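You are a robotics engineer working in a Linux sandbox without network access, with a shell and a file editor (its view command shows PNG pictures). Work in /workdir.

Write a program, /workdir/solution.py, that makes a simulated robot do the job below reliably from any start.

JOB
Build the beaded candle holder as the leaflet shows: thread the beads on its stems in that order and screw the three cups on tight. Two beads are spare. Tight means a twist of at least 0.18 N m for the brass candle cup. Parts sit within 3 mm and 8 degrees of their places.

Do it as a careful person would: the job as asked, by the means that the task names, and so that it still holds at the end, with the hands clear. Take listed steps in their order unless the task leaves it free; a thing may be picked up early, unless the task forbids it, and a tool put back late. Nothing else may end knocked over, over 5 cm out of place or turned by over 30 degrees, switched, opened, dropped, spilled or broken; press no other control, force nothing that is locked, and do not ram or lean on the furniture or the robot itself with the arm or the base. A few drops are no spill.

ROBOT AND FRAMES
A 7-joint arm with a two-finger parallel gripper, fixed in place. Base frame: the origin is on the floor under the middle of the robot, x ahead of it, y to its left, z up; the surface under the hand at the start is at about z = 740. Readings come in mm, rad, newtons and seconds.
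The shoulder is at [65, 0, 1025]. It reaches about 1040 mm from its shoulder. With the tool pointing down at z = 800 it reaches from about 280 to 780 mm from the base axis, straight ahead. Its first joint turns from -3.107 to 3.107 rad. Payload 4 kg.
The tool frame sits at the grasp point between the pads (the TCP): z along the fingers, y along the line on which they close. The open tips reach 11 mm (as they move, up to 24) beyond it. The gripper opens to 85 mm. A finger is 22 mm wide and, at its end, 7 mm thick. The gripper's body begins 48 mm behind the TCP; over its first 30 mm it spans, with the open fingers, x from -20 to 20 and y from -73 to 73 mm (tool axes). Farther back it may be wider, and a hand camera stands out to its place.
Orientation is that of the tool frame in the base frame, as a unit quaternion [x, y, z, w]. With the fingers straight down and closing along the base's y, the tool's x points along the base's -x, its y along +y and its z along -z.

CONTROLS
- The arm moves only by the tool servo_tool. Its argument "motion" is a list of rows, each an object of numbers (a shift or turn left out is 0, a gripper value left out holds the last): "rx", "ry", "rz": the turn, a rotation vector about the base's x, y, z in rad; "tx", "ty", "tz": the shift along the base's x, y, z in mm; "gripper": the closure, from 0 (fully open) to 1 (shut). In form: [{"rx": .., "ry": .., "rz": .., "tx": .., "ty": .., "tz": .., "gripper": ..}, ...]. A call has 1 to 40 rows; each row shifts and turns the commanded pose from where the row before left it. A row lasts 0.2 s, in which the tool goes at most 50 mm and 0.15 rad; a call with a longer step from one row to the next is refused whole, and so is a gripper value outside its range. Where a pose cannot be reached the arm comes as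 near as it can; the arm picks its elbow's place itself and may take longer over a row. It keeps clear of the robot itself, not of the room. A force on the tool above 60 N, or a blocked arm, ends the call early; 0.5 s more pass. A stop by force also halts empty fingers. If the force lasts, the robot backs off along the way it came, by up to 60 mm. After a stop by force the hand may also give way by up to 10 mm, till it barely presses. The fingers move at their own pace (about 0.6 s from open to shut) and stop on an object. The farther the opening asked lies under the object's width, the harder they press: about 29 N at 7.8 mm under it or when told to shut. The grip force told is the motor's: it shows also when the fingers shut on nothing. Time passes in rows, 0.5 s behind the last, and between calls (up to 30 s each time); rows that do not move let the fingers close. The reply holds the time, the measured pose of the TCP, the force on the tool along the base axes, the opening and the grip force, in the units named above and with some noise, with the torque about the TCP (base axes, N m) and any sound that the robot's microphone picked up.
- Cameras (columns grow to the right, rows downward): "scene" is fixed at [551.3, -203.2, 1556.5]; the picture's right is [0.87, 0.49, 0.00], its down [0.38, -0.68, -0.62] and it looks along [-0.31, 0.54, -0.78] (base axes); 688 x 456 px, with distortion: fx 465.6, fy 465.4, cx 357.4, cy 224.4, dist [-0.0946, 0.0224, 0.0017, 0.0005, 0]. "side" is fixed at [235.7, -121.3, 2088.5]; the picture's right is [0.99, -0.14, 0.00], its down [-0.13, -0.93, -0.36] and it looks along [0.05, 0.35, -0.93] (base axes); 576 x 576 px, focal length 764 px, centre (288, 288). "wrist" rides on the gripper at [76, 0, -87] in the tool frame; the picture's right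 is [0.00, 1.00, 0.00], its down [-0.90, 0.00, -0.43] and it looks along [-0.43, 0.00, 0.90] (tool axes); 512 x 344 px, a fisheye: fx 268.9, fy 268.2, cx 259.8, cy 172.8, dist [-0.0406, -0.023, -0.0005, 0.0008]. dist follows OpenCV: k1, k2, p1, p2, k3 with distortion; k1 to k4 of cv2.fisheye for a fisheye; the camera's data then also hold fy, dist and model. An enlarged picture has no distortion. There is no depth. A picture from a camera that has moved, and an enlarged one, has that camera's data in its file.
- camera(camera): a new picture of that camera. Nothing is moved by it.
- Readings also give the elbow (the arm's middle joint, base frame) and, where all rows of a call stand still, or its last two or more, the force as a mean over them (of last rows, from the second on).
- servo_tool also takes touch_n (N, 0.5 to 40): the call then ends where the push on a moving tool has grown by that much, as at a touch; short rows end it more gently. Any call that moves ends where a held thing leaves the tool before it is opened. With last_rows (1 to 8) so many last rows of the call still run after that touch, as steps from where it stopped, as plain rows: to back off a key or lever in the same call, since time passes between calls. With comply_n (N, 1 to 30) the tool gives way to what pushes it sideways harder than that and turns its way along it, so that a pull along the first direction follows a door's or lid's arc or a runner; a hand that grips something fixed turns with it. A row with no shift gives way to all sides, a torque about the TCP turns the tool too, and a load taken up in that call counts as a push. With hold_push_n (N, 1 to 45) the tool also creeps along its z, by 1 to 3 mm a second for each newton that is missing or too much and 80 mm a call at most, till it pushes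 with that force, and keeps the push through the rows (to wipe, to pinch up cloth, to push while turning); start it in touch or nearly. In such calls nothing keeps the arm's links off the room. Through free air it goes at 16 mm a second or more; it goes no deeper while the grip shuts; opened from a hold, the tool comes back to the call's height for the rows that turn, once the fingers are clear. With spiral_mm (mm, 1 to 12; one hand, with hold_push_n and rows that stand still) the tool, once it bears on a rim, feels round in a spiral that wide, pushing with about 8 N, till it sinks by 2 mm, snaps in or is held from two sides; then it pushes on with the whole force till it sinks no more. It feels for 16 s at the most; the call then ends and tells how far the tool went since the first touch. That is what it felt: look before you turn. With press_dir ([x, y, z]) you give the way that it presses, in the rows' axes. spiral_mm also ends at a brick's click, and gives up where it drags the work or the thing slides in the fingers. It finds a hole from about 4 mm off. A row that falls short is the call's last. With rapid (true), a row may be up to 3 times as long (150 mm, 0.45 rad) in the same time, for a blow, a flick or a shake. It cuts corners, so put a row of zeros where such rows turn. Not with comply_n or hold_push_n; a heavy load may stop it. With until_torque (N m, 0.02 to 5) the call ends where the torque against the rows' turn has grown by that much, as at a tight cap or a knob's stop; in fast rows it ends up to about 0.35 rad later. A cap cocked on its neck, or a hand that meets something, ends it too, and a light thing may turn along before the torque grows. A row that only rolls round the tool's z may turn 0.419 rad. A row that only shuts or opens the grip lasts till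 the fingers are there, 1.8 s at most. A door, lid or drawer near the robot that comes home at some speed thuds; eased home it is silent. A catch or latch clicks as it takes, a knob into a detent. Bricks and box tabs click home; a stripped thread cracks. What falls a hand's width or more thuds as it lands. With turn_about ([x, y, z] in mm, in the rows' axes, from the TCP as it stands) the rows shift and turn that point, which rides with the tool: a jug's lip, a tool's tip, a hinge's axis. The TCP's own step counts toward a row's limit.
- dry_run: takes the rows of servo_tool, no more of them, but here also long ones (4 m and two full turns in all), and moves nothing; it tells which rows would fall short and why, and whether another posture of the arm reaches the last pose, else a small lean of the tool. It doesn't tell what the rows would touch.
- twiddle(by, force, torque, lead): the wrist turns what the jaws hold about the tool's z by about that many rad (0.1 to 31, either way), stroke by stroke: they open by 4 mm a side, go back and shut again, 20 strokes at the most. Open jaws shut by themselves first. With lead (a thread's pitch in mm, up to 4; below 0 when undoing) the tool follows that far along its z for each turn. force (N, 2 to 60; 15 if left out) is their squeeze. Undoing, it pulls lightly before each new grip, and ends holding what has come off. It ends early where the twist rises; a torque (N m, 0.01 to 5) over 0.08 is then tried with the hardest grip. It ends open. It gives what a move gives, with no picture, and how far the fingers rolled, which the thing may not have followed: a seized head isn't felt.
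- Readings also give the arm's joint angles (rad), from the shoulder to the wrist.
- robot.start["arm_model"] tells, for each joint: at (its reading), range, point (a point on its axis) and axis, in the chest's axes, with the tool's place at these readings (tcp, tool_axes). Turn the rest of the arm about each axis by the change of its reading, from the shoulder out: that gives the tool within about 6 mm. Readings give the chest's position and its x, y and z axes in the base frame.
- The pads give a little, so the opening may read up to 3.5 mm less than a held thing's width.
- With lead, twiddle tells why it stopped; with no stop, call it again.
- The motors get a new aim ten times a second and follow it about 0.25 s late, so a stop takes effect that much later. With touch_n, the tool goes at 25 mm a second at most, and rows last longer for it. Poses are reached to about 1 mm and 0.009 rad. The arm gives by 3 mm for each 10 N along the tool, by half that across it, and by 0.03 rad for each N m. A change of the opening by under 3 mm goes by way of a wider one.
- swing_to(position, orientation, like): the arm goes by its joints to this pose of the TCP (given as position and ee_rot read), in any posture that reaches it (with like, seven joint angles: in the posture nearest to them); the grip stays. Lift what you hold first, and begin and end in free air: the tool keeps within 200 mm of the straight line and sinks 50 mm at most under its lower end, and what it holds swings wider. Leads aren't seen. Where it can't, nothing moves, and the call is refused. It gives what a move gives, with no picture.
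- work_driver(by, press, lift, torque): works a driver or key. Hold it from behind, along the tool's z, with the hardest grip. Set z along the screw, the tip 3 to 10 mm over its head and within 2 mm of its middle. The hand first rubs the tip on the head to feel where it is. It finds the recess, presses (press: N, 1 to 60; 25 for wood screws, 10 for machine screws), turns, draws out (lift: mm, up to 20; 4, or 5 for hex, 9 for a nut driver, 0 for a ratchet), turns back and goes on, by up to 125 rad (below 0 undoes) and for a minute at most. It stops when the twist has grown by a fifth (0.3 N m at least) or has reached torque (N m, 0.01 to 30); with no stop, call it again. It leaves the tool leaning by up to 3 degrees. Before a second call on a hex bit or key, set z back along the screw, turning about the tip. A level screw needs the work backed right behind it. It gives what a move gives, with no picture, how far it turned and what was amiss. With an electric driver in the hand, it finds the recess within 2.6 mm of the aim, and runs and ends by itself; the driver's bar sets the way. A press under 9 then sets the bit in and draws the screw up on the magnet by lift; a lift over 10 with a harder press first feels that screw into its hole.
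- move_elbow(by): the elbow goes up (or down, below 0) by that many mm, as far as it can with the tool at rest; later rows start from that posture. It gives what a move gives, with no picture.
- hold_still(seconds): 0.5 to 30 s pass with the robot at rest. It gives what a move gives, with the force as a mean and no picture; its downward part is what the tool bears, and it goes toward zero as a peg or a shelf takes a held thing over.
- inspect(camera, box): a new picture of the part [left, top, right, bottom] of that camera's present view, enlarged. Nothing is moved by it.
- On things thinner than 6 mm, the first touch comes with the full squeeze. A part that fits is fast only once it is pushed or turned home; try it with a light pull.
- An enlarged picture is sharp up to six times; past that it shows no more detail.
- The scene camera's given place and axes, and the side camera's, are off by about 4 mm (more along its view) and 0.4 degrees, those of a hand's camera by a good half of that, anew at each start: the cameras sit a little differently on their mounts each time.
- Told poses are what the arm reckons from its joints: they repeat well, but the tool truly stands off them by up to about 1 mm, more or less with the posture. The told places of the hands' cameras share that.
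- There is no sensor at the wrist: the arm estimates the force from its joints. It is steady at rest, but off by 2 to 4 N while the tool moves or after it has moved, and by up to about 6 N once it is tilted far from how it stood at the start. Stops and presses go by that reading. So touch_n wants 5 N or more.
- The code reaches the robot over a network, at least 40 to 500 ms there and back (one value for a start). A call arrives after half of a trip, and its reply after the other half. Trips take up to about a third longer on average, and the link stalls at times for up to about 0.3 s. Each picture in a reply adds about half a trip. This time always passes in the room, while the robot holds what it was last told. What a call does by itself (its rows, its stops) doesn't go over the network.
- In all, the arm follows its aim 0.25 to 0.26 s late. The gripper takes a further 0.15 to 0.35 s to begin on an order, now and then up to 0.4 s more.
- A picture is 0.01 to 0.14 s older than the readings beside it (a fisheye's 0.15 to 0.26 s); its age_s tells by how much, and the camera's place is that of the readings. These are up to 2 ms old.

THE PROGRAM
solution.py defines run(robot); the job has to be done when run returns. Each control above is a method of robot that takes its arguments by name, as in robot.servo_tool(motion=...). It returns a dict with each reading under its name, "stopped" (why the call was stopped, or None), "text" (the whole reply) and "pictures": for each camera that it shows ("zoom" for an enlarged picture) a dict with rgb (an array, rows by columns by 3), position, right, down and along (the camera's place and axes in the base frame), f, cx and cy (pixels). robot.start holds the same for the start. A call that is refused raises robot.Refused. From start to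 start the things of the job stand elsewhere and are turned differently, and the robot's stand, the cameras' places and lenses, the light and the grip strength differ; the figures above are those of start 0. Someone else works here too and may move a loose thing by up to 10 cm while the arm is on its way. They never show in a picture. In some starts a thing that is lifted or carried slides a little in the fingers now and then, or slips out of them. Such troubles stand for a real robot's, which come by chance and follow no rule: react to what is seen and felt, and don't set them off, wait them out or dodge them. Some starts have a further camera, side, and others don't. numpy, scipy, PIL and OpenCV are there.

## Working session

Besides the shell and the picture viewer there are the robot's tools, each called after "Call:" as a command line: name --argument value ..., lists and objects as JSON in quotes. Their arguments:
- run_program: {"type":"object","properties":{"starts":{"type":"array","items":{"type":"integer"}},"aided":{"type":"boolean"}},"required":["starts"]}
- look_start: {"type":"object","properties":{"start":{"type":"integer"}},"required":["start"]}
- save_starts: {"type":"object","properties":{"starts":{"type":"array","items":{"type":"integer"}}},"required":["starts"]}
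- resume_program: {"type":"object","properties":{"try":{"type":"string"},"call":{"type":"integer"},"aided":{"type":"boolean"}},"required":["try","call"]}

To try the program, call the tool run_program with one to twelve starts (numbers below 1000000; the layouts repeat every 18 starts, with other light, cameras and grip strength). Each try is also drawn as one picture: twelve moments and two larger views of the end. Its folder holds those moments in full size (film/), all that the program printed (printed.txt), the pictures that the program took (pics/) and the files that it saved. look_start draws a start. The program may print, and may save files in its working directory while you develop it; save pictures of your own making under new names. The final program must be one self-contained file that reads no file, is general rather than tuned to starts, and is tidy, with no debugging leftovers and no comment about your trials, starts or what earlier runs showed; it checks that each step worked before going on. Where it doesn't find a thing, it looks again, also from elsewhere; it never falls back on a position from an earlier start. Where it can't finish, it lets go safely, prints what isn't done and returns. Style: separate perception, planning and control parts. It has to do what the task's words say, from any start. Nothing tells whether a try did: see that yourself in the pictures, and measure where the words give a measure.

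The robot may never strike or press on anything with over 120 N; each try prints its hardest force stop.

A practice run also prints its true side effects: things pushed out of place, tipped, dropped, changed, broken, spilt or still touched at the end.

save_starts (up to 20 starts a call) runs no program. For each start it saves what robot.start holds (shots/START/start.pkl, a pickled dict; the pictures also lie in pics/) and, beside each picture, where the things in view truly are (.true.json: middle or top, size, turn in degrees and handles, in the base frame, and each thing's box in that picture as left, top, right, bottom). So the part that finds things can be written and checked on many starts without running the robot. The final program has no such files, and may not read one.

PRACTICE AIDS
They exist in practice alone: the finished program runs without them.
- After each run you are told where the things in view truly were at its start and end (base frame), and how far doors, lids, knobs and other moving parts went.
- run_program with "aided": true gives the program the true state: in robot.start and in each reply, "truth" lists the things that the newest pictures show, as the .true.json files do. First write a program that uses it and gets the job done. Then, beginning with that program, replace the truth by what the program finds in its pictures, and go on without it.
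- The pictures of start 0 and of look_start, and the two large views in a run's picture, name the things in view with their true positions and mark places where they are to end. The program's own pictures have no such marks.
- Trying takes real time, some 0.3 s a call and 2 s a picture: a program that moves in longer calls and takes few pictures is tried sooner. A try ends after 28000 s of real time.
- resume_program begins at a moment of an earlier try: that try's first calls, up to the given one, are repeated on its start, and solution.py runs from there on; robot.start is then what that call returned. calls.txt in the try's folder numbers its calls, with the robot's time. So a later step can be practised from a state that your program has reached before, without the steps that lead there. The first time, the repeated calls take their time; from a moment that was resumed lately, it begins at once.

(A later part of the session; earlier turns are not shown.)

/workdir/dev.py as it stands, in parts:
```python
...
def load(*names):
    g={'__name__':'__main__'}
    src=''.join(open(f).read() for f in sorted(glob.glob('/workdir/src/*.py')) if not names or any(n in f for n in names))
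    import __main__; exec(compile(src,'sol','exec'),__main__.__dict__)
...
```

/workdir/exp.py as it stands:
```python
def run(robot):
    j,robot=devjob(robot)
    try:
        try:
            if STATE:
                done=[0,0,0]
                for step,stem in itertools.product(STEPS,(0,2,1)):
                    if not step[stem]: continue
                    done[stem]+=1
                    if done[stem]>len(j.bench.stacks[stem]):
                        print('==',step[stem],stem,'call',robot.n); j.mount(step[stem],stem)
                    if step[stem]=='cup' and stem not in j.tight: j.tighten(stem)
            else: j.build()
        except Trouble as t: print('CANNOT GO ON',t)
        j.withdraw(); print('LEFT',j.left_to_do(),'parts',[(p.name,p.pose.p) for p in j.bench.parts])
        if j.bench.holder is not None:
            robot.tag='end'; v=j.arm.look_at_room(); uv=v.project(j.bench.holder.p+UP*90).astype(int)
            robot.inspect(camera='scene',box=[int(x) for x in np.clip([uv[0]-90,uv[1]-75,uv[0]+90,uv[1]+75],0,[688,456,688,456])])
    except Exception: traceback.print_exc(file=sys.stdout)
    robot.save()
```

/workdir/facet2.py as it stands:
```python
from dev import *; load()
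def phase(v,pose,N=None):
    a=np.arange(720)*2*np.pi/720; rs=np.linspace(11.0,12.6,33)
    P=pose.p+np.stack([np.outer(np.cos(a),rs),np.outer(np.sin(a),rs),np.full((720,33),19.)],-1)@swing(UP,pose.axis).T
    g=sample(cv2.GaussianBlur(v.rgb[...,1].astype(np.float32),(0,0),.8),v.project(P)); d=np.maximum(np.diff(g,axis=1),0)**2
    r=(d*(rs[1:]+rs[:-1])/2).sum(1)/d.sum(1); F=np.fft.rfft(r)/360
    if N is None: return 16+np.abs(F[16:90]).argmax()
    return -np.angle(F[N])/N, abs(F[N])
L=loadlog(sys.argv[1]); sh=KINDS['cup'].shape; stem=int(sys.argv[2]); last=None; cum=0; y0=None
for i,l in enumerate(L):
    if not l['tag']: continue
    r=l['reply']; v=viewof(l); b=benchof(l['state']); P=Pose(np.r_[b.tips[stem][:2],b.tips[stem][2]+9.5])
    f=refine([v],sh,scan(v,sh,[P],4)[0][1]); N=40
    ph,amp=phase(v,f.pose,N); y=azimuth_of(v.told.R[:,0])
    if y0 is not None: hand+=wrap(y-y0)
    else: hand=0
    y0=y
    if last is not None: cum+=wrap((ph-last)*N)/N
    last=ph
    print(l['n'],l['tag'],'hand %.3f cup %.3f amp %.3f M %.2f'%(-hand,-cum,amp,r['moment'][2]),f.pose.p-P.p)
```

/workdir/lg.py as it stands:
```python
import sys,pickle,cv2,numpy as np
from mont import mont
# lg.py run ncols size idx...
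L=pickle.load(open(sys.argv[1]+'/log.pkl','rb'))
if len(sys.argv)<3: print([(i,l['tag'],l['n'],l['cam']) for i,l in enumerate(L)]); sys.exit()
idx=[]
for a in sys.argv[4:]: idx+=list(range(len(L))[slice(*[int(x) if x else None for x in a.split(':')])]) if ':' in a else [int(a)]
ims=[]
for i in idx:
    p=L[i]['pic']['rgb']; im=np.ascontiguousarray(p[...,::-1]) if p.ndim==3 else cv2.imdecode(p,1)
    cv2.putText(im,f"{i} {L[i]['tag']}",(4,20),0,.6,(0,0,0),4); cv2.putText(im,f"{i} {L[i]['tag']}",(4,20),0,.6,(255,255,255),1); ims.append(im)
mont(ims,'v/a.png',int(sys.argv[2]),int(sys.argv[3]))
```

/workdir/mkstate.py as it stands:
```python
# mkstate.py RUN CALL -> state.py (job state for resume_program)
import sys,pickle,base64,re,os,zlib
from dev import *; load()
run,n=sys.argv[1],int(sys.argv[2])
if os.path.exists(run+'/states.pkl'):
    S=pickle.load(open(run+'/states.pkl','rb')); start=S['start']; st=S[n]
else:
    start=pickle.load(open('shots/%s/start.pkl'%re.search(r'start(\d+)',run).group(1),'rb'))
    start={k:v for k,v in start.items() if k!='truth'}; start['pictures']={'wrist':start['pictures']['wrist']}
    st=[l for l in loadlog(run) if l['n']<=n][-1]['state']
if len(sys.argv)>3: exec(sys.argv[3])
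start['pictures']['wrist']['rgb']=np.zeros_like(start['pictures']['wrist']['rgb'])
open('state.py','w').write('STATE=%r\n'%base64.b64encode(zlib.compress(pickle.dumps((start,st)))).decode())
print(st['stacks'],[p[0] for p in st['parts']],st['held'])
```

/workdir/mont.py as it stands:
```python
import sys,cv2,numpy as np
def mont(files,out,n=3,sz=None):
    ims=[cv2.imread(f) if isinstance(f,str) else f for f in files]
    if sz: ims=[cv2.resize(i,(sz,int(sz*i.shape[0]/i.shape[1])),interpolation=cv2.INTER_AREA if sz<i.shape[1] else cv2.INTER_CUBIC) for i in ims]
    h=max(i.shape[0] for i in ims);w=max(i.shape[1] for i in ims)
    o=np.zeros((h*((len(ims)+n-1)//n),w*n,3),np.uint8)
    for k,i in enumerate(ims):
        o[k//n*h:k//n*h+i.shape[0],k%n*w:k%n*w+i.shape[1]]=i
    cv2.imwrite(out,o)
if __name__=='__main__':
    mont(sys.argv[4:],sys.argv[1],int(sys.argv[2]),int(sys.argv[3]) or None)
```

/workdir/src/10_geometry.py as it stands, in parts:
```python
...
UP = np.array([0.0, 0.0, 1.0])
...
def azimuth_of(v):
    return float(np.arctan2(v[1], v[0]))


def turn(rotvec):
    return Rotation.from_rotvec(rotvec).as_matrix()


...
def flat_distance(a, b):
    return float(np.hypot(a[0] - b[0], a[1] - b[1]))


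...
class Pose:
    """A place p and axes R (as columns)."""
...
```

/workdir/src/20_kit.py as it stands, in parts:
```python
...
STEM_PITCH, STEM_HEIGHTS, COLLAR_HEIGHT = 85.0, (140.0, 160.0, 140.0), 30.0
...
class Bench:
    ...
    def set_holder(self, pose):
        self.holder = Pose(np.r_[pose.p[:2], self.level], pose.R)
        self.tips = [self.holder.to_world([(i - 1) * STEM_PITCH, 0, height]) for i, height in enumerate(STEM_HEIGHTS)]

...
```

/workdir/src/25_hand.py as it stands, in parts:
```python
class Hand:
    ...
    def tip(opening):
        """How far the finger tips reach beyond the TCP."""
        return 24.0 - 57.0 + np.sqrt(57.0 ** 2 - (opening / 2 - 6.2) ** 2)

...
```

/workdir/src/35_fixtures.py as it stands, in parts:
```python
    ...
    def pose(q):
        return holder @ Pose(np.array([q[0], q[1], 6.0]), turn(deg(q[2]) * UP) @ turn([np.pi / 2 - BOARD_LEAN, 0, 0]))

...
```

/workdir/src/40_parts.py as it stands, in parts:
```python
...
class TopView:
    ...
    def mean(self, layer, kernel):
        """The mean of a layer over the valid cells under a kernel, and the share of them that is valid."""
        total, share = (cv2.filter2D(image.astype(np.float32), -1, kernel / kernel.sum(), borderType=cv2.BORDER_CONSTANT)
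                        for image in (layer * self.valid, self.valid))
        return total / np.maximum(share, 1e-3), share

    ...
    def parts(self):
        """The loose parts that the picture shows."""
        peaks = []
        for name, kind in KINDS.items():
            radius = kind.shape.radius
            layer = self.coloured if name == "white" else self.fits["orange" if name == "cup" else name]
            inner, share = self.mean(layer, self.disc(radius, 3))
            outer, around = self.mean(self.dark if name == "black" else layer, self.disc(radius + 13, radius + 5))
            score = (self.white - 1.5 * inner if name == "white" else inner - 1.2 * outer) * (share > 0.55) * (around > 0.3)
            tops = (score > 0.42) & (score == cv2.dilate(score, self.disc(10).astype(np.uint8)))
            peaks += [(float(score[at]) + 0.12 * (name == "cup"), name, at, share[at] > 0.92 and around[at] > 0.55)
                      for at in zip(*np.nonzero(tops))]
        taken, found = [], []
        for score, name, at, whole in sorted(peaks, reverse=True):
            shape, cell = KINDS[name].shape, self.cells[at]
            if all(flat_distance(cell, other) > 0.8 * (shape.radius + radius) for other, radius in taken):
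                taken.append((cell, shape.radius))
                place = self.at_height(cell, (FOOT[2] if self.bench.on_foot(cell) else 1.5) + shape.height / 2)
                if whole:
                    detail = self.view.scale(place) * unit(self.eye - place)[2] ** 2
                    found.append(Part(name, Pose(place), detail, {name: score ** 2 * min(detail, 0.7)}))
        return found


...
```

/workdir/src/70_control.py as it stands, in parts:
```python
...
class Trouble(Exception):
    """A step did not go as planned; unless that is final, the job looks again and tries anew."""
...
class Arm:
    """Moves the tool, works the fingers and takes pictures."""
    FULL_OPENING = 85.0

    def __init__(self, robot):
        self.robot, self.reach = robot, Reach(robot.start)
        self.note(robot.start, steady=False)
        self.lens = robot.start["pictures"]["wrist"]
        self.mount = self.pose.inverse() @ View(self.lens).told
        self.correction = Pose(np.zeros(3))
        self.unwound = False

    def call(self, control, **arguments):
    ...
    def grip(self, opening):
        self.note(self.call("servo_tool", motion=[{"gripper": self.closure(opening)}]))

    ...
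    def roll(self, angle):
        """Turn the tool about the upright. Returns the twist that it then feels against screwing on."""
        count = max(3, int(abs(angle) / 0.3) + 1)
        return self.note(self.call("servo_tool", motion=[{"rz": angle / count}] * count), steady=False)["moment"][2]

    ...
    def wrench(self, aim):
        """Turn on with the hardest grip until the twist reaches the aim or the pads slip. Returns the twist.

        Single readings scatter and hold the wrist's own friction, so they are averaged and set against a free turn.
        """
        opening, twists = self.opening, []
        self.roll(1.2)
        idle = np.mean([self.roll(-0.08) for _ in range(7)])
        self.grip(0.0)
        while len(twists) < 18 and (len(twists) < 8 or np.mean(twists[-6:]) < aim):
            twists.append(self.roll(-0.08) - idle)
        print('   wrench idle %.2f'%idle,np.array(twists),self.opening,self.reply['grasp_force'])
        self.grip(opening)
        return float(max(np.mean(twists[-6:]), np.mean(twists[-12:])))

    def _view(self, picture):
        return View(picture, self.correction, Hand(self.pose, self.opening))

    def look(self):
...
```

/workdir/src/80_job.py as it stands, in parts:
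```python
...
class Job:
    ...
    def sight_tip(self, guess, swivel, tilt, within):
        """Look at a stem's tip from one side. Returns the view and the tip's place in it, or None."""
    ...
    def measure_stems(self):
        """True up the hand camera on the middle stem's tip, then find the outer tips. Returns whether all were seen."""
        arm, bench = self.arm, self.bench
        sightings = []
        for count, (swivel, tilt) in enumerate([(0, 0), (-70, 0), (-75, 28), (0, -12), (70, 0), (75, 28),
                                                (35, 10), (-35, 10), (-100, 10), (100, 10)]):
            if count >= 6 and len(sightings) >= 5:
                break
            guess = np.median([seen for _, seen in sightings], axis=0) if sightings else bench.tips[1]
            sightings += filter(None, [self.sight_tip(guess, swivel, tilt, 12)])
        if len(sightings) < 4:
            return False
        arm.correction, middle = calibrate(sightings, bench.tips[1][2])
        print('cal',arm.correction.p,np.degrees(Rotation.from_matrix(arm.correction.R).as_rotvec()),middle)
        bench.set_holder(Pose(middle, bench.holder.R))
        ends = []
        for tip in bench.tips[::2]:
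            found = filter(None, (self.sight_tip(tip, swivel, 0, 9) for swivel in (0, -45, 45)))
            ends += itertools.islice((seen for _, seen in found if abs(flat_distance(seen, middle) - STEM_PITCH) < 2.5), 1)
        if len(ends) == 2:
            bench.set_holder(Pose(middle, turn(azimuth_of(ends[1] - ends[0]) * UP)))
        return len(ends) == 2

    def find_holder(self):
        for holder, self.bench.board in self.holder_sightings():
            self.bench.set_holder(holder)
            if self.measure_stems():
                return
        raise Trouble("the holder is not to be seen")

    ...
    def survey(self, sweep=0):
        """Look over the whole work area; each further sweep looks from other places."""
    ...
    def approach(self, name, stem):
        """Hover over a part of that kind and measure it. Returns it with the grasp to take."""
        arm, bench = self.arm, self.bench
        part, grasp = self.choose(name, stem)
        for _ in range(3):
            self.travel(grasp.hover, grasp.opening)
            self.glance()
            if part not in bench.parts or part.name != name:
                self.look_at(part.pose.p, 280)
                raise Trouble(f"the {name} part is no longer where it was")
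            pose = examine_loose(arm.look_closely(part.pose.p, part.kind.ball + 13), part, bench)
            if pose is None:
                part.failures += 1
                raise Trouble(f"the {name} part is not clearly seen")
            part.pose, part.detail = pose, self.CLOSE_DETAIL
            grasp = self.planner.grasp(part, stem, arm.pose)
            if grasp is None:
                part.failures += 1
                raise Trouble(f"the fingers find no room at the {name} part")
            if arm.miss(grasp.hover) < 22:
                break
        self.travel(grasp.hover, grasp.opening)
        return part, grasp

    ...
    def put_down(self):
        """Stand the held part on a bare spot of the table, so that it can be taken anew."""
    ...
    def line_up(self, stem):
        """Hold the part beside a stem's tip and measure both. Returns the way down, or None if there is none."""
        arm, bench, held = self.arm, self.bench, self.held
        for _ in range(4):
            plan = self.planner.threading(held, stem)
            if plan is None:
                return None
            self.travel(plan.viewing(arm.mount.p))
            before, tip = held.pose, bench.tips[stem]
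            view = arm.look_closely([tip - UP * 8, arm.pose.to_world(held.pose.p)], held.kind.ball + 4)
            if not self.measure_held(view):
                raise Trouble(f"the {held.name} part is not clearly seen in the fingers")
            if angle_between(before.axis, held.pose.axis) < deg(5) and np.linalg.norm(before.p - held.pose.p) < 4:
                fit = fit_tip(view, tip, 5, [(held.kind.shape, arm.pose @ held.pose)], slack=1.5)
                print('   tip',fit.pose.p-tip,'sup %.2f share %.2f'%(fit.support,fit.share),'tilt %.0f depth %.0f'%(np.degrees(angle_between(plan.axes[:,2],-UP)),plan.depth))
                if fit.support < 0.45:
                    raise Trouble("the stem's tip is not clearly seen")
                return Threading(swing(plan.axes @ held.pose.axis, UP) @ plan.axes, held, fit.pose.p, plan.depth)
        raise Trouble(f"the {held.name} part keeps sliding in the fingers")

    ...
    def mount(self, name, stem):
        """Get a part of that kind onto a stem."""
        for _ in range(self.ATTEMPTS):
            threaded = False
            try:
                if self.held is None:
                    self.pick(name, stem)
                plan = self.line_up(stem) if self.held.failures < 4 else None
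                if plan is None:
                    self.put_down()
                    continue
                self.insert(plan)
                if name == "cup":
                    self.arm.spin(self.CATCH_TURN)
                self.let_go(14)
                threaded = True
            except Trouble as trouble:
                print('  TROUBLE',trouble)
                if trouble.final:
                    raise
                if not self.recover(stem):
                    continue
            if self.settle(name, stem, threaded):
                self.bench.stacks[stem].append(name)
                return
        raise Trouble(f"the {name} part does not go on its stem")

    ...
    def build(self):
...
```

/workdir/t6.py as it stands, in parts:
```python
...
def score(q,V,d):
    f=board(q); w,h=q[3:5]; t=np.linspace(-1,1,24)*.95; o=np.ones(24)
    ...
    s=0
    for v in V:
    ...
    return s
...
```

View /workdir/v/a.png

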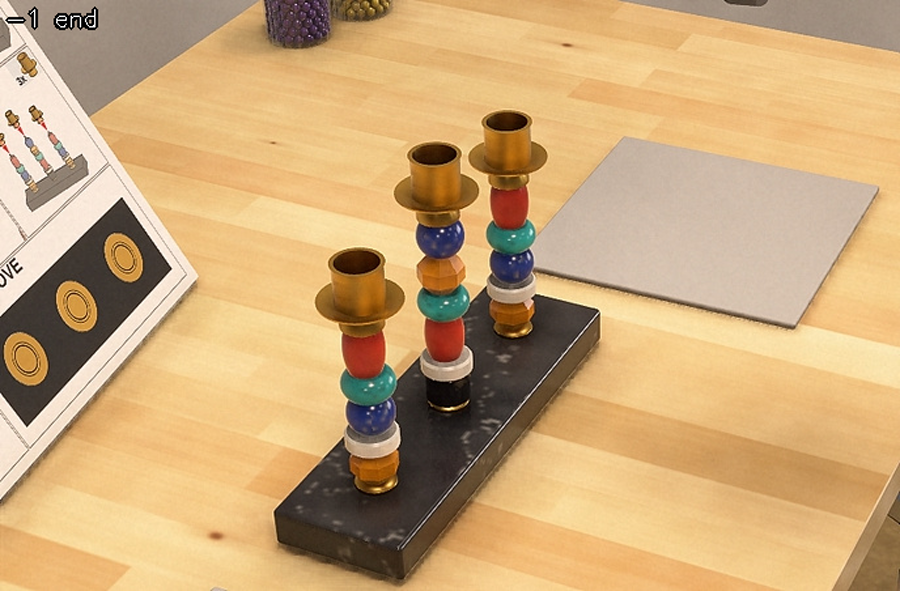

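```bash
cd /workdir && python3 - <<'EOF'
p='src/70_control.py'; s=open(p).read()
old=s[s.index('        opening, twists = self.opening, []'):s.index('    def _view(self, picture):')]
new='''        opening, twists = self.opening, []
        self.roll(1.4)
        idle = [self.roll(-self.WRENCH_STEP) for _ in range(7)][1:]
        self.grip(0.0)
        while len(twists) < 16 and (len(twists) < 8 or np.mean(twists[-6:]) - np.mean(idle) < aim):
            twists.append(self.roll(-self.WRENCH_STEP))
        print('   wrench',self.opening,self.reply['grasp_force'],end=' ')
        self.grip(opening)
        idle += [self.roll(-self.WRENCH_STEP) for _ in range(6)]
        print('idle',np.array(idle),'twists',np.array(twists))
        return float(max(np.mean(twists[-6:]), np.mean(twists[-12:])) - np.mean(idle))

'''
s=s.replace(old,new).replace('''    FULL_OPENING = 85.0
''','''    FULL_OPENING = 85.0
    WRENCH_STEP = 0.08
''')
open(p,'w').write(s)

p='src/40_parts.py'; s=open(p).read()
s=s.replace('''            peaks += [(float(score[at]) + 0.12 * (name == "cup"), name, at, share[at] > 0.92 and around[at] > 0.55)
                      for at in zip(*np.nonzero(tops))]
''','''            whole = (share > 0.92) & (around > (0.75 if name == "black" else 0.55))
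            peaks += [(float(score[at]) + 0.12 * (name == "cup"), name, at, whole[at]) for at in zip(*np.nonzero(tops))]
''')
open(p,'w').write(s)

p='src/80_job.py'; s=open(p).read()
old=s[s.index('        ends = []\n'):s.index('    def find_holder(self):')]
new='''        ends = [middle] * 2
        for side, stem in enumerate((0, 2)):
            if "cup" not in bench.stacks[stem]:
                found = filter(None, (self.sight_tip(bench.tips[stem], swivel, 0, 9) for swivel in (0, -45, 45)))
                ends[side] = next((seen for _, seen in found if abs(flat_distance(seen, middle) - STEM_PITCH) < 2.5), None)
        if any(end is None for end in ends):
            return False
        if flat_distance(*ends) > 0:
            bench.set_holder(Pose(middle, turn(azimuth_of(ends[1] - ends[0]) * UP)))
        return True

'''
s=s.replace(old,new)
s=s.replace('''        raise Trouble("the holder is not to be seen")''','''        raise Trouble("the holder is not to be seen", final=True)''')
s=s.replace('''                plan = self.line_up(stem) if self.held.failures < 4 else None
                if plan is None:
                    self.put_down()
                    continue
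''','''                stalled = self.held.failures >= 3
                plan = None if stalled else self.line_up(stem)
                if plan is None:
                    self.put_down()
                    if stalled:
                        self.find_holder()
                    continue
''')
s=s.replace('''            if pose is None:
                raise Trouble("there is no room to put the part down")
''','''            if pose is None:
                self.survey(held.failures)
                raise Trouble("there is no room to put the part down")
''')
s=s.replace('''                    raise Trouble("the stem's tip is not clearly seen")
''','''                    raise Trouble("the stem's tip is not clearly seen")
                bench.tips[stem] = np.r_[(tip + fit.pose.p)[:2] / 2, tip[2]]
''')
open(p,'w').write(s)
EOF
./build.sh exp.py
```

```text
1912 solution.py
```

Call:
run_program --starts '[21,32,29]'

```text
start 21: the program ran to its end; ended at 1174 s after 556 calls; force stops 0; side effects: none; picture: runs/030_start21/film.png
truly, at the start (base frame, mm): orange bicone bead middle [480.0, 211.0, 751.0], turned 18.0 degrees; white disc bead middle [682.0, 388.0, 745.0], turned -64.0 degrees; blue round bead middle [378.0, 663.0, 751.0], turned 83.0 degrees; teal wheel bead middle [425.0, 436.0, 748.0], turned 171.0 degrees; red barrel bead middle [656.0, 266.0, 754.0], turned -45.0 degrees; black drum bead middle [361.0, 375.0, 750.0], turned 69.0 degrees; white disc bead middle [368.0, 101.0, 745.0], turned -43.0 degrees; red barrel bead middle [494.0, 499.0, 754.0], turned 121.0 degrees; teal wheel bead middle [747.0, -16.0, 748.0], turned 135.0 degrees; orange bicone bead middle [388.0, 268.0, 751.0], turned -3.0 degrees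; blue round bead middle [662.0, 689.0, 751.0], turned 26.0 degrees; orange bicone bead middle [648.0, 213.0, 751.0], turned -74.0 degrees; white disc bead middle [523.0, -22.0, 750.0], turned 76.0 degrees; blue round bead middle [661.0, 68.0, 751.0], turned 132.0 degrees; teal wheel bead middle [524.0, 155.0, 753.0], turned -24.0 degrees; red barrel bead middle [477.0, 99.0, 759.0], turned -76.0 degrees
truly, at the end (base frame, mm): orange bicone bead middle [570.0, 265.0, 781.0], turned -63.0 degrees; white disc bead middle [570.0, 350.0, 795.0], turned -105.0 degrees; blue round bead middle [570.0, 435.0, 814.0], turned 12.0 degrees; teal wheel bead middle [570.0, 265.0, 834.0], turned 122.0 degrees; red barrel bead middle [570.0, 434.0, 856.0], turned -36.0 degrees; black drum bead middle [570.0, 350.0, 780.0], turned 2.0 degrees; white disc bead middle [570.0, 265.0, 798.0], turned -53.0 degrees; red barrel bead middle [570.0, 265.0, 856.0], turned 73.0 degrees; teal wheel bead middle [570.0, 435.0, 834.0], turned 175.0 degrees; orange bicone bead middle [570.0, 434.0, 781.0], turned -68.0 degrees; blue round bead middle [570.0, 350.0, 878.0], turned -11.0 degrees; orange bicone bead middle [570.0, 350.0, 855.0], turned -34.0 degrees; white disc bead middle [570.0, 435.0, 798.0], turned 74.0 degrees; blue round bead middle [570.0, 265.0, 814.0], turned 101.0 degrees; teal wheel bead middle [570.0, 350.0, 836.0], turned -45.0 degrees; red barrel bead middle [570.0, 350.0, 814.0], turned -90.0 degrees

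start 32: the program ran to its end; ended at 1203 s after 531 calls; force stops 0; side effects: none; picture: runs/030_start32/film.png
truly, at the start (base frame, mm): orange bicone bead middle [508.0, 500.0, 751.0], turned -7.0 degrees; white disc bead middle [142.0, 433.0, 745.0], turned -46.0 degrees; blue round bead middle [230.0, 817.0, 753.0], turned 126.0 degrees; teal wheel bead middle [209.0, 719.0, 753.0], turned 22.0 degrees; red barrel bead middle [298.0, 634.0, 754.0], turned -22.0 degrees; black drum bead middle [15.0, 744.0, 755.0], turned 71.0 degrees; white disc bead middle [383.0, 137.0, 745.0], turned 63.0 degrees; red barrel bead middle [43.0, 473.0, 754.0], turned 41.0 degrees; teal wheel bead middle [682.0, 292.0, 748.0], turned -84.0 degrees; orange bicone bead middle [10.0, 580.0, 751.0], turned 108.0 degrees; blue round bead middle [53.0, 707.0, 756.0], turned 126.0 degrees; orange bicone bead middle [453.0, 408.0, 756.0], turned 82.0 degrees; white disc bead middle [288.0, 329.0, 745.0], turned -157.0 degrees; blue round bead middle [177.0, 342.0, 751.0], turned 34.0 degrees; teal wheel bead middle [482.0, 97.0, 748.0], turned -149.0 degrees; red barrel bead middle [374.0, 291.0, 759.0], turned -97.0 degrees
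truly, at the end (base frame, mm): orange bicone bead middle [298.0, 510.0, 855.0], turned -13.0 degrees; white disc bead middle [357.0, 449.0, 798.0], turned -78.0 degrees; blue round bead middle [298.0, 509.0, 878.0], turned 67.0 degrees; teal wheel bead middle [297.0, 510.0, 836.0], turned -7.0 degrees; red barrel bead middle [237.0, 570.0, 856.0], turned -48.0 degrees; black drum bead middle [298.0, 509.0, 780.0], turned 23.0 degrees; white disc bead middle [297.0, 509.0, 795.0], turned 79.0 degrees; red barrel bead middle [357.0, 450.0, 856.0], turned -10.0 degrees; teal wheel bead middle [357.0, 450.0, 834.0], turned -64.0 degrees; orange bicone bead middle [357.0, 450.0, 781.0], turned 53.0 degrees; blue round bead middle [357.0, 449.0, 814.0], turned 77.0 degrees; orange bicone bead middle [237.0, 569.0, 781.0], turned 74.0 degrees; white disc bead middle [237.0, 569.0, 798.0], turned -171.0 degrees; blue round bead middle [237.0, 570.0, 814.0], turned 12.0 degrees; teal wheel bead middle [237.0, 570.0, 834.0], turned -119.0 degrees; red barrel bead middle [297.0, 509.0, 814.0], turned -97.0 degrees

start 29: the program ran to its end; ended at 1215 s after 620 calls; force stops 0; side effects: none; picture: runs/030_start29/film.png
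truly, at the start (base frame, mm): orange bicone bead middle [279.0, 238.0, 751.0], turned 163.0 degrees; white disc bead middle [212.0, 450.0, 745.0], turned 152.0 degrees; blue round bead middle [-27.0, 522.0, 751.0], turned -151.0 degrees; teal wheel bead middle [150.0, 409.0, 748.0], turned 90.0 degrees; red barrel bead middle [714.0, 161.0, 754.0], turned 54.0 degrees; black drum bead middle [235.0, 578.0, 755.0], turned -53.0 degrees; white disc bead middle [600.0, 367.0, 745.0], turned -72.0 degrees; red barrel bead middle [275.0, 652.0, 754.0], turned 152.0 degrees; teal wheel bead middle [521.0, 28.0, 748.0], turned -141.0 degrees; orange bicone bead middle [278.0, 835.0, 751.0], turned -171.0 degrees; blue round bead middle [336.0, 345.0, 751.0], turned 73.0 degrees; orange bicone bead middle [405.0, 298.0, 751.0], turned -113.0 degrees; white disc bead middle [354.0, 179.0, 745.0], turned 17.0 degrees; blue round bead middle [516.0, 295.0, 756.0], turned 177.0 degrees; teal wheel bead middle [329.0, 267.0, 748.0], turned -91.0 degrees; red barrel bead middle [566.0, 342.0, 751.0], turned 144.0 degrees
truly, at the end (base frame, mm): orange bicone bead middle [398.0, 372.0, 781.0], turned 114.0 degrees; white disc bead middle [347.0, 440.0, 795.0], turned 17.0 degrees; blue round bead middle [398.0, 372.0, 814.0], turned 142.0 degrees; teal wheel bead middle [398.0, 372.0, 834.0], turned 56.0 degrees; red barrel bead middle [295.0, 508.0, 856.0], turned 74.0 degrees; black drum bead middle [347.0, 440.0, 780.0], turned -81.0 degrees; white disc bead middle [398.0, 372.0, 798.0], turned -55.0 degrees; red barrel bead middle [347.0, 440.0, 814.0], turned 98.0 degrees; teal wheel bead middle [347.0, 440.0, 836.0], turned -105.0 degrees; orange bicone bead middle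 [347.0, 439.0, 855.0], turned 139.0 degrees; blue round bead middle [347.0, 440.0, 878.0], turned 57.0 degrees; orange bicone bead middle [296.0, 507.0, 781.0], turned -110.0 degrees; white disc bead middle [296.0, 508.0, 798.0], turned 21.0 degrees; blue round bead middle [296.0, 507.0, 814.0], turned -178.0 degrees; teal wheel bead middle [296.0, 508.0, 834.0], turned -101.0 degrees; red barrel bead middle [398.0, 372.0, 856.0], turned 1.0 degrees
```

```bash
cd /workdir && cat > brief.py <<'EOF'
import sys,re,numpy as np
for run in sys.argv[1:]:
    print('#####',run); step=''; sup={}; gaps=[]; tips=[]; ins=[]
    for ln in open(run+'/log.txt'):
        ln=ln.rstrip(); w=ln.split()
        if not w: continue
        if w[0]=='==': step=ln; continue
        m=re.search(r'sup (\d\.\d+)',ln); show=False
        if w[0] in('loose','held','stack','tip') and m:
            s=float(m.group(1)); sup.setdefault(w[0],[]).append(s); show=s<(.5 if w[0] in('tip','stack') else .58)
            if w[0]=='held':
                mv=re.search(r'moved (\S+) (\d+)deg',ln); show|=float(mv.group(1))>3.5 or int(mv.group(2))>7
            if w[0]=='loose': show|=int(re.search(r'tilt (\d+)',ln).group(1))>8
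            if w[0]=='tip':
                d=np.array(re.search(r'\[(.*?)\]',ln).group(1).split(),float); tips.append(np.hypot(*d[:2])); show|=tips[-1]>1.2
        elif w[0]=='settled': gaps.append(float(w[3]) if w[3]!='None' else np.nan); show=not -3<gaps[-1]<5
        elif w[0]=='inserted':
            d=np.array(re.search(r'\[(.*?)\]',ln).group(1).split(),float); ins.append(np.hypot(*d[:2])); show=ins[-1]>1.6 or float(w[4])-float(w[2])>3.5
        elif w[0]=='grasp': show=float(w[2])>5
        elif w[0] in('grip','elbow','tip','holder'): show=False
        elif w[0]=='cal' or w[0]=='survey': show=True; ln=ln.replace("'",'').replace('np.float64','').replace('(','').replace(')','').replace(',','')
        elif 'twiddle' in ln: show='None | None' not in ln and 'rose to the torque asked for | None' not in ln
        elif 'changed by as much' in ln: show='cup' not in step; ln=ln[:30]+'touch'+ln[ln.index('|'):]
        elif w[0]=='wrench': show=True; ln=' '.join(w[:3])+' idle %.2f '%np.mean(np.array(re.search(r'idle \[(.*?)\]',ln).group(1).split(),float))+ln[ln.index('twists'):]
        else: show=True
        if show:
            if step and step!=getattr(sys,'ls',None): print(step); sys.ls=step
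            print(ln[:230])
    print('  min sup',{k:min(v) for k,v in sup.items()},'gaps %.1f..%.1f'%(np.nanmin(gaps),np.nanmax(gaps)) if gaps else '','tip max %.1f'%max(tips,default=0),'ins max %.1f'%max(ins,default=0))
EOF
python3 brief.py runs/030_*
```

```text
##### runs/030_start21
cal [1.10 0.09 2.59] [ 0.01  0.03 -0.02] [569.72 349.71 899.98]
survey [black 0.6 blue 1.2 blue 1.2 blue 1.3 cup 0.9 cup 1.7 green 0.6 orange 1.3 orange 1.4 orange 1.5 pink 1.3 red 0.2 red 0.7 red 1.2 teal 0.7 teal 0.8 teal 1.5 white 0.3 white 1.1 white 1.6 white 1.8]
== orange 2 call 52
   [65 servo_tool t=105.3] stotouch| None | [569.9, 264.6, 890.1] [-1.7, 1.6, -1.4] 26.4
   inserted depth 17.0 of 52.0 [-0.95  0.35] lean 0.2 [-1.7, 1.6, -1.4]
== white 0 call 88
   [101 servo_tool t=157.8] sttouch| None | [569.0, 435.2, 889.4] [-0.8, 0.9, -0.3] 29.5
   inserted depth 17.1 of 52.0 [-0.20 -0.07] lean 0.0 [-0.8, 0.9, -0.3]
== white 2 call 106
   [118 servo_tool t=180.9] sttouch| None | [572.5, 264.3, 904.2] [-1.2, 0.0, -0.8] 29.5
   inserted depth 3.0 of 52.0 [0.19 0.01] lean 0.3 [-1.2, 0.0, -0.8]
  TROUBLE the stem missed the hole of the white part
   [125 servo_tool t=190.1] sttouch| None | [571.6, 265.7, 902.9] [-0.9, 1.0, 0.4] 29.5
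   inserted depth 3.9 of 52.0 [-0.41 -0.69] lean 0.3 [-0.9, 1.0, 0.4]
  TROUBLE the stem missed the hole of the white part
   [132 servo_tool t=200.5] sttouch| None | [572.5, 263.4, 904.7] [1.0, 0.6, 0.9] 29.5
   inserted depth 2.3 of 52.0 [ 1.14 -0.02] lean 0.4 [1.0, 0.6, 0.9]
  TROUBLE the stem missed the hole of the white part
   put down [-0.21 -0.14 -1.63]
cal [ 1.09 -0.14  1.22] [0.01 0.01 0.02] [569.73 349.85 900.00]
== teal 0 call 251
   held [-0.20 -0.43 17.81] [ 0.07  0.15 -0.99] moved 1.3 8deg sup 0.84 hole 0.76 share 0.91
== red 0 call 307
   [319 servo_tool t=482.7] sttouch| None | [568.8, 434.9, 903.1] [0.4, -1.3, -1.2] 22.3
   inserted depth 3.6 of 36.0 [0.12 0.28] lean 0.2 [0.4, -1.3, -1.2]
  TROUBLE the stem missed the hole of the red part
== cup 0 call 390
wrench 45.6 41.0 idle 0.18 twists [0.45 0.48 0.32 0.51 0.30 0.73 0.89 0.60]
   twist 0.38 turned 25.4
== cup 2 call 441
   inserted depth 4.3 of 10.0 [0.05 0.35] lean 0.2 [-0.1, -0.4, -2.4]
  TROUBLE the stem missed the hole of the cup part
wrench 45.1 41.4 idle 0.12 twists [0.18 0.44 0.16 0.55 0.64 0.48 0.70 0.60]
   twist 0.40 turned 25.4
== cup 1 call 499
wrench 45.6 41.0 idle 0.14 twists [0.25 0.15 0.32 0.40 0.63 0.47 0.68 0.56 0.52]
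   twist 0.40 turned 25.6
LEFT [] parts [('pink', array([582.75, 684.68, 749.50])), ('green', array([457.90, 559.45, 753.00])), ('orange', array([330.15, 566.51, 753.00]))]
  min sup {'loose': 0.78, 'held': 0.63, 'tip': 0.51, 'stack': 0.51} gaps -0.5..3.0 tip max 0.6 ins max 1.3
##### runs/030_start29
cal [-1.09  1.60 -2.55] [-0.05 -0.02  0.00] [367.01 438.95 900.01]
survey [black 1.1 blue 0.9 blue 0.9 blue 1.8 cup 0.7 cup 0.9 cup 1.6 green 0.8 orange 0.1 orange 0.7 orange 1.0 orange 1.3 pink 1.2 red 0.9 red 0.9 red 1.1 teal 0.4 teal 0.7 teal 0.7 white 0.7 white 0.9 white 1.8]
== black 1 call 72
   [87 servo_tool t=154.3] None | thud | [368.1, 438.6, 874.0] [0.2, -1.6, 1.8] 40.6
== white 0 call 90
   [99 servo_tool t=173.7] stopped in row 7: the held thing left the tool; the commanded pose is now the measured one | None | [296.2, 487.0, 919.1] [-0.5, -0.2, 0.7] 0.0
  TROUBLE stopped in row 7: the held thing left the tool; the commanded pose is now the measured one
  settled white 0 None t 214.2
== white 1 call 159
   grasp cost 9.6 tilt 9 swivel -60
   held [ 2.79 -0.56 20.31] [ 0.17 -0.01 -0.99] moved 6.4 1deg sup 0.67 hole 0.72 share 0.93
   [171 servo_tool t=300.6] sttouch| None | [364.2, 433.9, 922.2] [0.1, -1.2, 2.0] 30.0
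   inserted depth 2.3 of 52.0 [0.78 0.31] lean 0.1 [0.1, -1.2, 2.0]
  TROUBLE the stem missed the hole of the white part
== teal 0 call 238
   [247 servo_tool t=430.7] stopped in row 9: the held thing left the tool; the commanded pose is now the measured one | None | [395.3, 283.7, 869.3] [-0.3, -0.7, 0.4] 0.0
  TROUBLE stopped in row 9: the held thing left the tool; the commanded pose is now the measured one
  TROUBLE the teal part is no longer where it was
== red 0 call 310
   loose red [564.37 342.77 750.65] tilt 85 sup 0.87 hole 0.78 share 1.00 height -0.7
  TROUBLE there is no free way
== red 2 call 332
   loose red [564.93 343.03 749.90] tilt 85 sup 0.85 hole 0.74 share 1.00 height -1.5
   grasp cost 9.3 tilt 55 swivel 22
== blue 1 call 369
   held [-1.05 -0.88 16.68] [-0.39 -0.04 -0.92] moved 1.4 33deg sup 0.69 hole 0.41 share 0.89
  TROUBLE the stem missed the hole of the blue part
   held [ 0.31 -0.53 15.86] [ 0.18 -0.01 -0.98] moved 1.6 33deg sup 0.73 hole 0.58 share 0.92
== cup 0 call 398
wrench 45.2 31.7 idle -0.03 twists [0.33 0.31 0.42 0.39 0.44 0.46 0.34 0.58]
   twist 0.47 turned 25.6
== cup 2 call 449
   grasp cost 10.8 tilt 21 swivel 75
   put down [ 0.10  0.14 -0.37]
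   tip [-0.41  0.17  0.00] sup 0.34 share 1.00 tilt 0 depth 10
  TROUBLE the stem's tip is not clearly seen
   put down [ 1.62  0.39 -0.84]
   tip [ 0.20 -0.22  0.00] sup 0.33 share 1.00 tilt 0 depth 10
  TROUBLE the stem's tip is not clearly seen
   tip [ 0.09 -0.16  0.00] sup 0.39 share 1.00 tilt 0 depth 10
  TROUBLE the stem's tip is not clearly seen
   tip [-0.13  0.09  0.00] sup 0.42 share 1.00 tilt 0 depth 10
  TROUBLE the stem's tip is not clearly seen
   put down [ 0.21 -0.00 -0.32]
cal [-0.97  1.63 -1.56] [-0.04 -0.04  0.07] [373.21 445.83 900.00]
cal [-0.03  8.02 38.14] [-0.03 -0.01 -0.06] [321.83 496.54 899.96]
   loose cup [535.40 404.77 763.81] tilt 1 sup 0.34 hole 0.00 share 1.00 height 4.6
  TROUBLE the cup part is not clearly seen
  TROUBLE the cup part is no longer where it was
  TROUBLE the arm fell short
  TROUBLE the arm fell short
  TROUBLE the arm fell short
  TROUBLE the arm fell short
CANNOT GO ON the cup part does not go on its stem
   visit failed the arm fell short
LEFT ['the middle stem lacks: cup', 'the right stem lacks: cup'] parts [('pink', array([135.54, 685.88, 749.50])), ('green', array([139.18, 506.99, 753.00])), ('cup', array([509.96, 377.05, 760.50])), ('orange', array([407.93, 360
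  min sup {'loose': 0.34, 'held': 0.59, 'tip': 0.33, 'stack': 0.55} gaps 0.6..3.2 tip max 0.7 ins max 0.8
##### runs/030_start32
cal [0.16 0.72 0.33] [-0.02 -0.00  0.04] [296.48 508.64 900.00]
survey [black 1.4 blue 0.9 blue 1.3 blue 1.6 cup 0.4 cup 0.6 cup 1.3 green 1.7 orange 1.0 orange 1.4 orange 1.8 pink 1.3 red 0.9 red 1.1 red 1.7 teal 0.7 teal 0.7 teal 1.2 white 1.0 white 1.1 white 1.2]
== orange 0 call 37
   held [ 0.87 -0.02 12.56] [-0.01  0.03 -1.00] moved 5.2 1deg sup 0.85 hole 0.00 share 0.92
== blue 1 call 307
   loose blue [229.78 816.53 752.90] tilt 85 sup 0.72 hole 0.00 share 1.00 height -0.2
   loose blue [230.05 816.43 752.03] tilt 83 sup 0.76 hole 0.00 share 1.00 height -1.1
   loose blue [230.79 815.19 754.52] tilt 76 sup 0.75 hole 0.55 share 1.00 height 1.4
   grasp cost 36.8 tilt 36 swivel -41
   held [-0.14 -0.53 18.01] [ 0.02  1.00 -0.05] moved 1.5 9deg sup 0.83 hole 0.00 share 0.74
   [333 servo_tool t=554.5] sttouch| None | [131.2, 565.4, 771.3] [-0.7, 0.4, 1.4] 23.2
   put down [-0.35  0.88  0.14]
   loose blue [124.30 567.36 753.71] tilt 10 sup 0.64 hole 0.23 share 1.00 height 1.2
  TROUBLE there is no free way
   loose blue [123.79 568.08 753.40] tilt 69 sup 0.79 hole 0.00 share 1.00 height 0.2
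   loose blue [124.14 567.93 753.21] tilt 76 sup 0.84 hole 0.79 share 1.00 height 0.0
   grasp cost 6.5 tilt 55 swivel -11
== cup 0 call 364
   inserted depth 2.5 of 10.0 [0.40 0.79] lean 0.3 [-2.5, -0.4, 1.6]
  TROUBLE the stem missed the hole of the cup part
wrench 45.5 37.1 idle -0.07 twists [0.22 0.41 0.50 0.21 0.45 0.58 0.37 0.20]
   twist 0.46 turned 25.5
== cup 2 call 423
wrench 45.2 36.8 idle -0.05 twists [0.13 0.30 0.49 0.34 0.32 0.53 0.77 0.45]
   twist 0.54 turned 25.6
== cup 1 call 475
wrench 45.5 36.7 idle -0.09 twists [0.10 0.16 0.16 0.20 0.26 0.35 0.34 0.43]
   twist 0.38 turned 25.8
LEFT [] parts [('green', array([140.52, 650.93, 753.00])), ('pink', array([113.87, 828.65, 749.50])), ('black', array([332.68, 112.69, 751.50])), ('black', array([ 28.77, 418.41, 751.50])), ('white', array([139.18, 622.54, 746.50]
  min sup {'loose': 0.64, 'held': 0.66, 'tip': 0.56, 'stack': 0.51} gaps 0.1..3.6 tip max 0.5 ins max 1.1
```

```bash
cd /workdir && sed -n '/== cup 2/,$p' runs/030_start29/log.txt | cut -c1-170 | head -90; python3 - <<'EOF'
import pickle
L=pickle.load(open('/workdir/runs/030_start29/log.pkl','rb'))
print([(i,l['n'],l['cam'][0]) for i,l in enumerate(L) if l['n']>449])
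EOF
```

```text
== cup 2 call 449
   elbow 91
   loose cup [440.67 503.72 758.80] tilt 1 sup 0.79 hole 0.00 share 1.00 height -0.3
   grasp cost 0.2 tilt 2 swivel 0
   grip 28.1 33.3 [-0.52  0.06 -0.59]
   held [-0.59 -0.86 23.71] [ 0.05 -0.02 -1.00] moved 0.9 1deg sup 0.70 hole 0.00 share 0.75
   held [-1.28 -0.89 24.30] [ 0.05 -0.01 -1.00] moved 0.9 0deg sup 0.71 hole 0.00 share 0.76
   tip [-0.39 -0.13  0.00] sup 0.62 share 1.00 tilt 3 depth 10
   held [-1.15 -0.84 24.09] [ 0.05 -0.01 -1.00] moved 0.3 0deg sup 0.80 hole 0.00 share 0.73
   inserted depth 8.2 of 10.0 [0.15 0.13] lean 0.4 [-0.4, -2.8, 5.6]
   [464 twiddle t=955.2] None | None | [429.4, 384.5, 911.7] [0.5, -0.8, 0.3] 42.5 7.854
   loose cup [ 29.99 724.76 758.60] tilt 0 sup 0.79 hole 0.00 share 1.00 height -0.5
   loose cup [ 29.99 725.03 758.84] tilt 0 sup 0.88 hole 0.00 share 1.00 height -0.2
   grasp cost 10.8 tilt 21 swivel 75
   grip 27.7 32.8 [ 0.72  0.37 -0.40]
   held [-6.00  0.42 25.74] [ 0.35 -0.01 -0.94] moved 1.0 0deg sup 0.76 hole 0.00 share 0.76
   held [-5.92 -0.88 25.33] [ 0.36 -0.00 -0.93] moved 1.4 0deg sup 0.79 hole 0.00 share 0.76
   [492 servo_tool t=1007.9] stopped in row 8: the force on the tool changed by as much as was asked; the commanded pose now lies on the row's line, as far along as the t
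   put down [ 0.10  0.14 -0.37]
   elbow 29
   loose cup [ 30.04 511.69 758.72] tilt 0 sup 0.80 hole 0.00 share 1.00 height -0.3
   grasp cost 0.0 tilt 0 swivel 0
   grip 27.7 33.1 [0.06 0.01 0.17]
   held [-0.17 -0.80 24.71] [-0.00 -0.00 -1.00] moved 1.4 0deg sup 0.80 hole 0.00 share 0.75
   held [-2.61 -0.44 24.73] [ 0.04 -0.00 -1.00] moved 2.5 2deg sup 0.77 hole 0.00 share 0.73
   tip [-0.41  0.17  0.00] sup 0.34 share 1.00 tilt 0 depth 10
  TROUBLE the stem's tip is not clearly seen
   held [-4.68 -0.80 26.91] [ 0.12 -0.01 -0.99] moved 3.0 5deg sup 0.59 hole 0.00 share 0.72
   held [-4.48 -0.34 24.47] [ 0.23 -0.01 -0.97] moved 2.5 6deg sup 0.80 hole 0.00 share 0.72
   held [-3.59 -0.56 23.52] [ 0.23 -0.01 -0.97] moved 1.3 0deg sup 0.81 hole 0.00 share 0.71
   put down [ 1.62  0.39 -0.84]
   loose cup [662.54 150.37 759.10] tilt 0 sup 0.78 hole 0.00 share 1.00 height 0.0
   grasp cost 0.1 tilt 0 swivel -0
   grip 27.3 33.0 [-0.00  0.54 -1.56]
   held [-0.26 -0.79 22.66] [ 0.00  0.00 -1.00] moved 1.1 0deg sup 0.78 hole 0.00 share 0.70
   held [ 0.18 -0.94 22.52] [ 0.01  0.00 -1.00] moved 0.5 0deg sup 0.74 hole 0.00 share 0.71
   tip [ 0.20 -0.22  0.00] sup 0.33 share 1.00 tilt 0 depth 10
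  TROUBLE the stem's tip is not clearly seen
   held [ 0.70 -0.55 22.62] [ 0.00  0.00 -1.00] moved 0.7 0deg sup 0.80 hole 0.00 share 0.72
   tip [ 0.09 -0.16  0.00] sup 0.39 share 1.00 tilt 0 depth 10
  TROUBLE the stem's tip is not clearly seen
   held [-0.06 -0.74 22.32] [ 0.01 -0.00 -1.00] moved 0.8 0deg sup 0.78 hole 0.00 share 0.70
   tip [-0.13  0.09  0.00] sup 0.42 share 1.00 tilt 0 depth 10
  TROUBLE the stem's tip is not clearly seen
   held [ 0.04 -0.81 22.33] [ 0.00 -0.00 -1.00] moved 0.1 0deg sup 0.77 hole 0.00 share 0.70
   [547 servo_tool t=1096.1] stopped in row 8: the force on the tool changed by as much as was asked; the commanded pose now lies on the row's line, as far along as the t
   put down [ 0.21 -0.00 -0.32]
holder 0.47 0.55 0.34 [661.69 411.16 757.00]
holder 0.70 0.60 0.60 [376.69 441.16 757.00]
holder 0.41 0.55 0.35 [655.69 402.16 757.00]
tip 0 0 [-3.57  4.62  0.00] 0.67
tip -70 0 [0.30 0.24 0.00] 0.63
tip -75 28 [-0.24 -0.05  0.00] 0.74
tip 0 -12 [-0.08 -0.06  0.00] 0.64
tip 70 0 [-0.03  0.09  0.00] 0.68
   elbow 47
tip 75 28 [ 0.33 -0.13  0.00] 0.78
cal [-0.97  1.63 -1.56] [-0.04 -0.04  0.07] [373.21 445.83 900.00]
tip 0 0 [-8.03  4.31  0.00] 0.48
tip -45 0 [0.12 9.64 0.00] 0.50
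tip 45 0 [ 7.65  2.84 -0.00] 0.48
holder 0.69 0.00 0.57 [309.18 506.61 757.00]
tip 0 0 [10.33 -7.64  0.00] 0.53
tip -70 0 [-11.17   8.44   0.00] 0.47
tip -75 28 [ 7.58 -0.49 -0.00] 0.44
tip 0 -12 [ 8.05  8.82 -0.00] 0.52
tip 70 0 [-4.31 -1.18 -0.00] 0.55
tip 75 28 [ 1.68 -3.39  0.00] 0.36
tip 35 10 [ 1.03 -4.06  0.00] 0.53
tip -35 10 [ 6.45 -3.49 -0.00] 0.51
cal [-0.03  8.02 38.14] [-0.03 -0.01 -0.06] [321.83 496.54 899.96]
tip 0 0 [-4.40 -5.05  0.00] 0.41
tip -45 0 [-10.88  -1.20   0.00] 0.37
tip 45 0 [-4.50 -6.23  0.00] 0.60
   loose cup [535.40 404.77 763.81] tilt 1 sup 0.34 hole 0.00 share 1.00 height 4.6
  TROUBLE the cup part is not clearly seen
  TROUBLE the cup part is no longer where it was
  TROUBLE the arm fell short
  TROUBLE the arm fell short
  TROUBLE the arm fell short
  TROUBLE the arm fell short
CANNOT GO ON the cup part does not go on its stem
   visit failed the arm fell short
LEFT ['the middle stem lacks: cup', 'the right stem lacks: cup'] parts [('pink', array([135.54, 685.88, 749.50])), ('green', array([139.18, 506.99, 753.00])), ('cup', arr
[(146, 452, 'w'), (147, 453, 'z'), (148, 458, 'z'), (149, 460, 'z'), (150, 463, 'z'), (151, 469, 'z'), (152, 471, 'z'), (153, 473, 'w'), (154, 475, 'w'), (155, 477, 'w'), (156, 478, 'z'), (157, 480, 'w'), (158, 481, 'z'), (159, 486, 'z'), (160, 488, 'w'), (161, 489, 'z'), (162, 497, 'w'), (163, 498, 'z'), (164, 503, 'z'), (165, 505, 'z'), (166, 509, 'w'), (167, 510, 'z'), (168, 512, 'w'), (169, 513, 'z'), (170, 515, 'w'), (171, 516, 'z'), (172, 523, 'w'), (173, 524, 'z'), (174, 529, 'z'), (175, 531, 'z'), (176, 535, 'z'), (177, 539, 'z'), (178, 543, 'w'), (179, 544, 'z'), (180, 550, 's'), (181, 552, 'w'), (182, 553, 's'), (183, 555, 'w'), (184, 557, 'z'), (185, 559, 'z'), (186, 561, 'z'), (187, 563, 'z'), (188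, 565, 'z'), (189, 568, 'z'), (190, 570, 'z'), (191, 572, 'z'), (192, 574, 'z'), (193, 575, 's'), (194, 577, 'w'), (195, 579, 'z'), (196, 581, 'z'), (197, 583, 'z'), (198, 585, 'z'), (199, 587, 'z'), (200, 589, 'z'), (201, 591, 'z'), (202, 593, 'z'), (203, 595, 'z'), (204, 597, 'z'), (205, 599, 'z'), (206, 601, 'w'), (207, 602, 'z'), (208, 605, 'w'), (209, 607, 'w'), (210, 619, 's'), (211, 620, 'z')]
```

```bash
cd /workdir && python3 lg.py runs/030_start29 4 380 149 150 151 152 153 154 164 174
```

```text
(no output)
```

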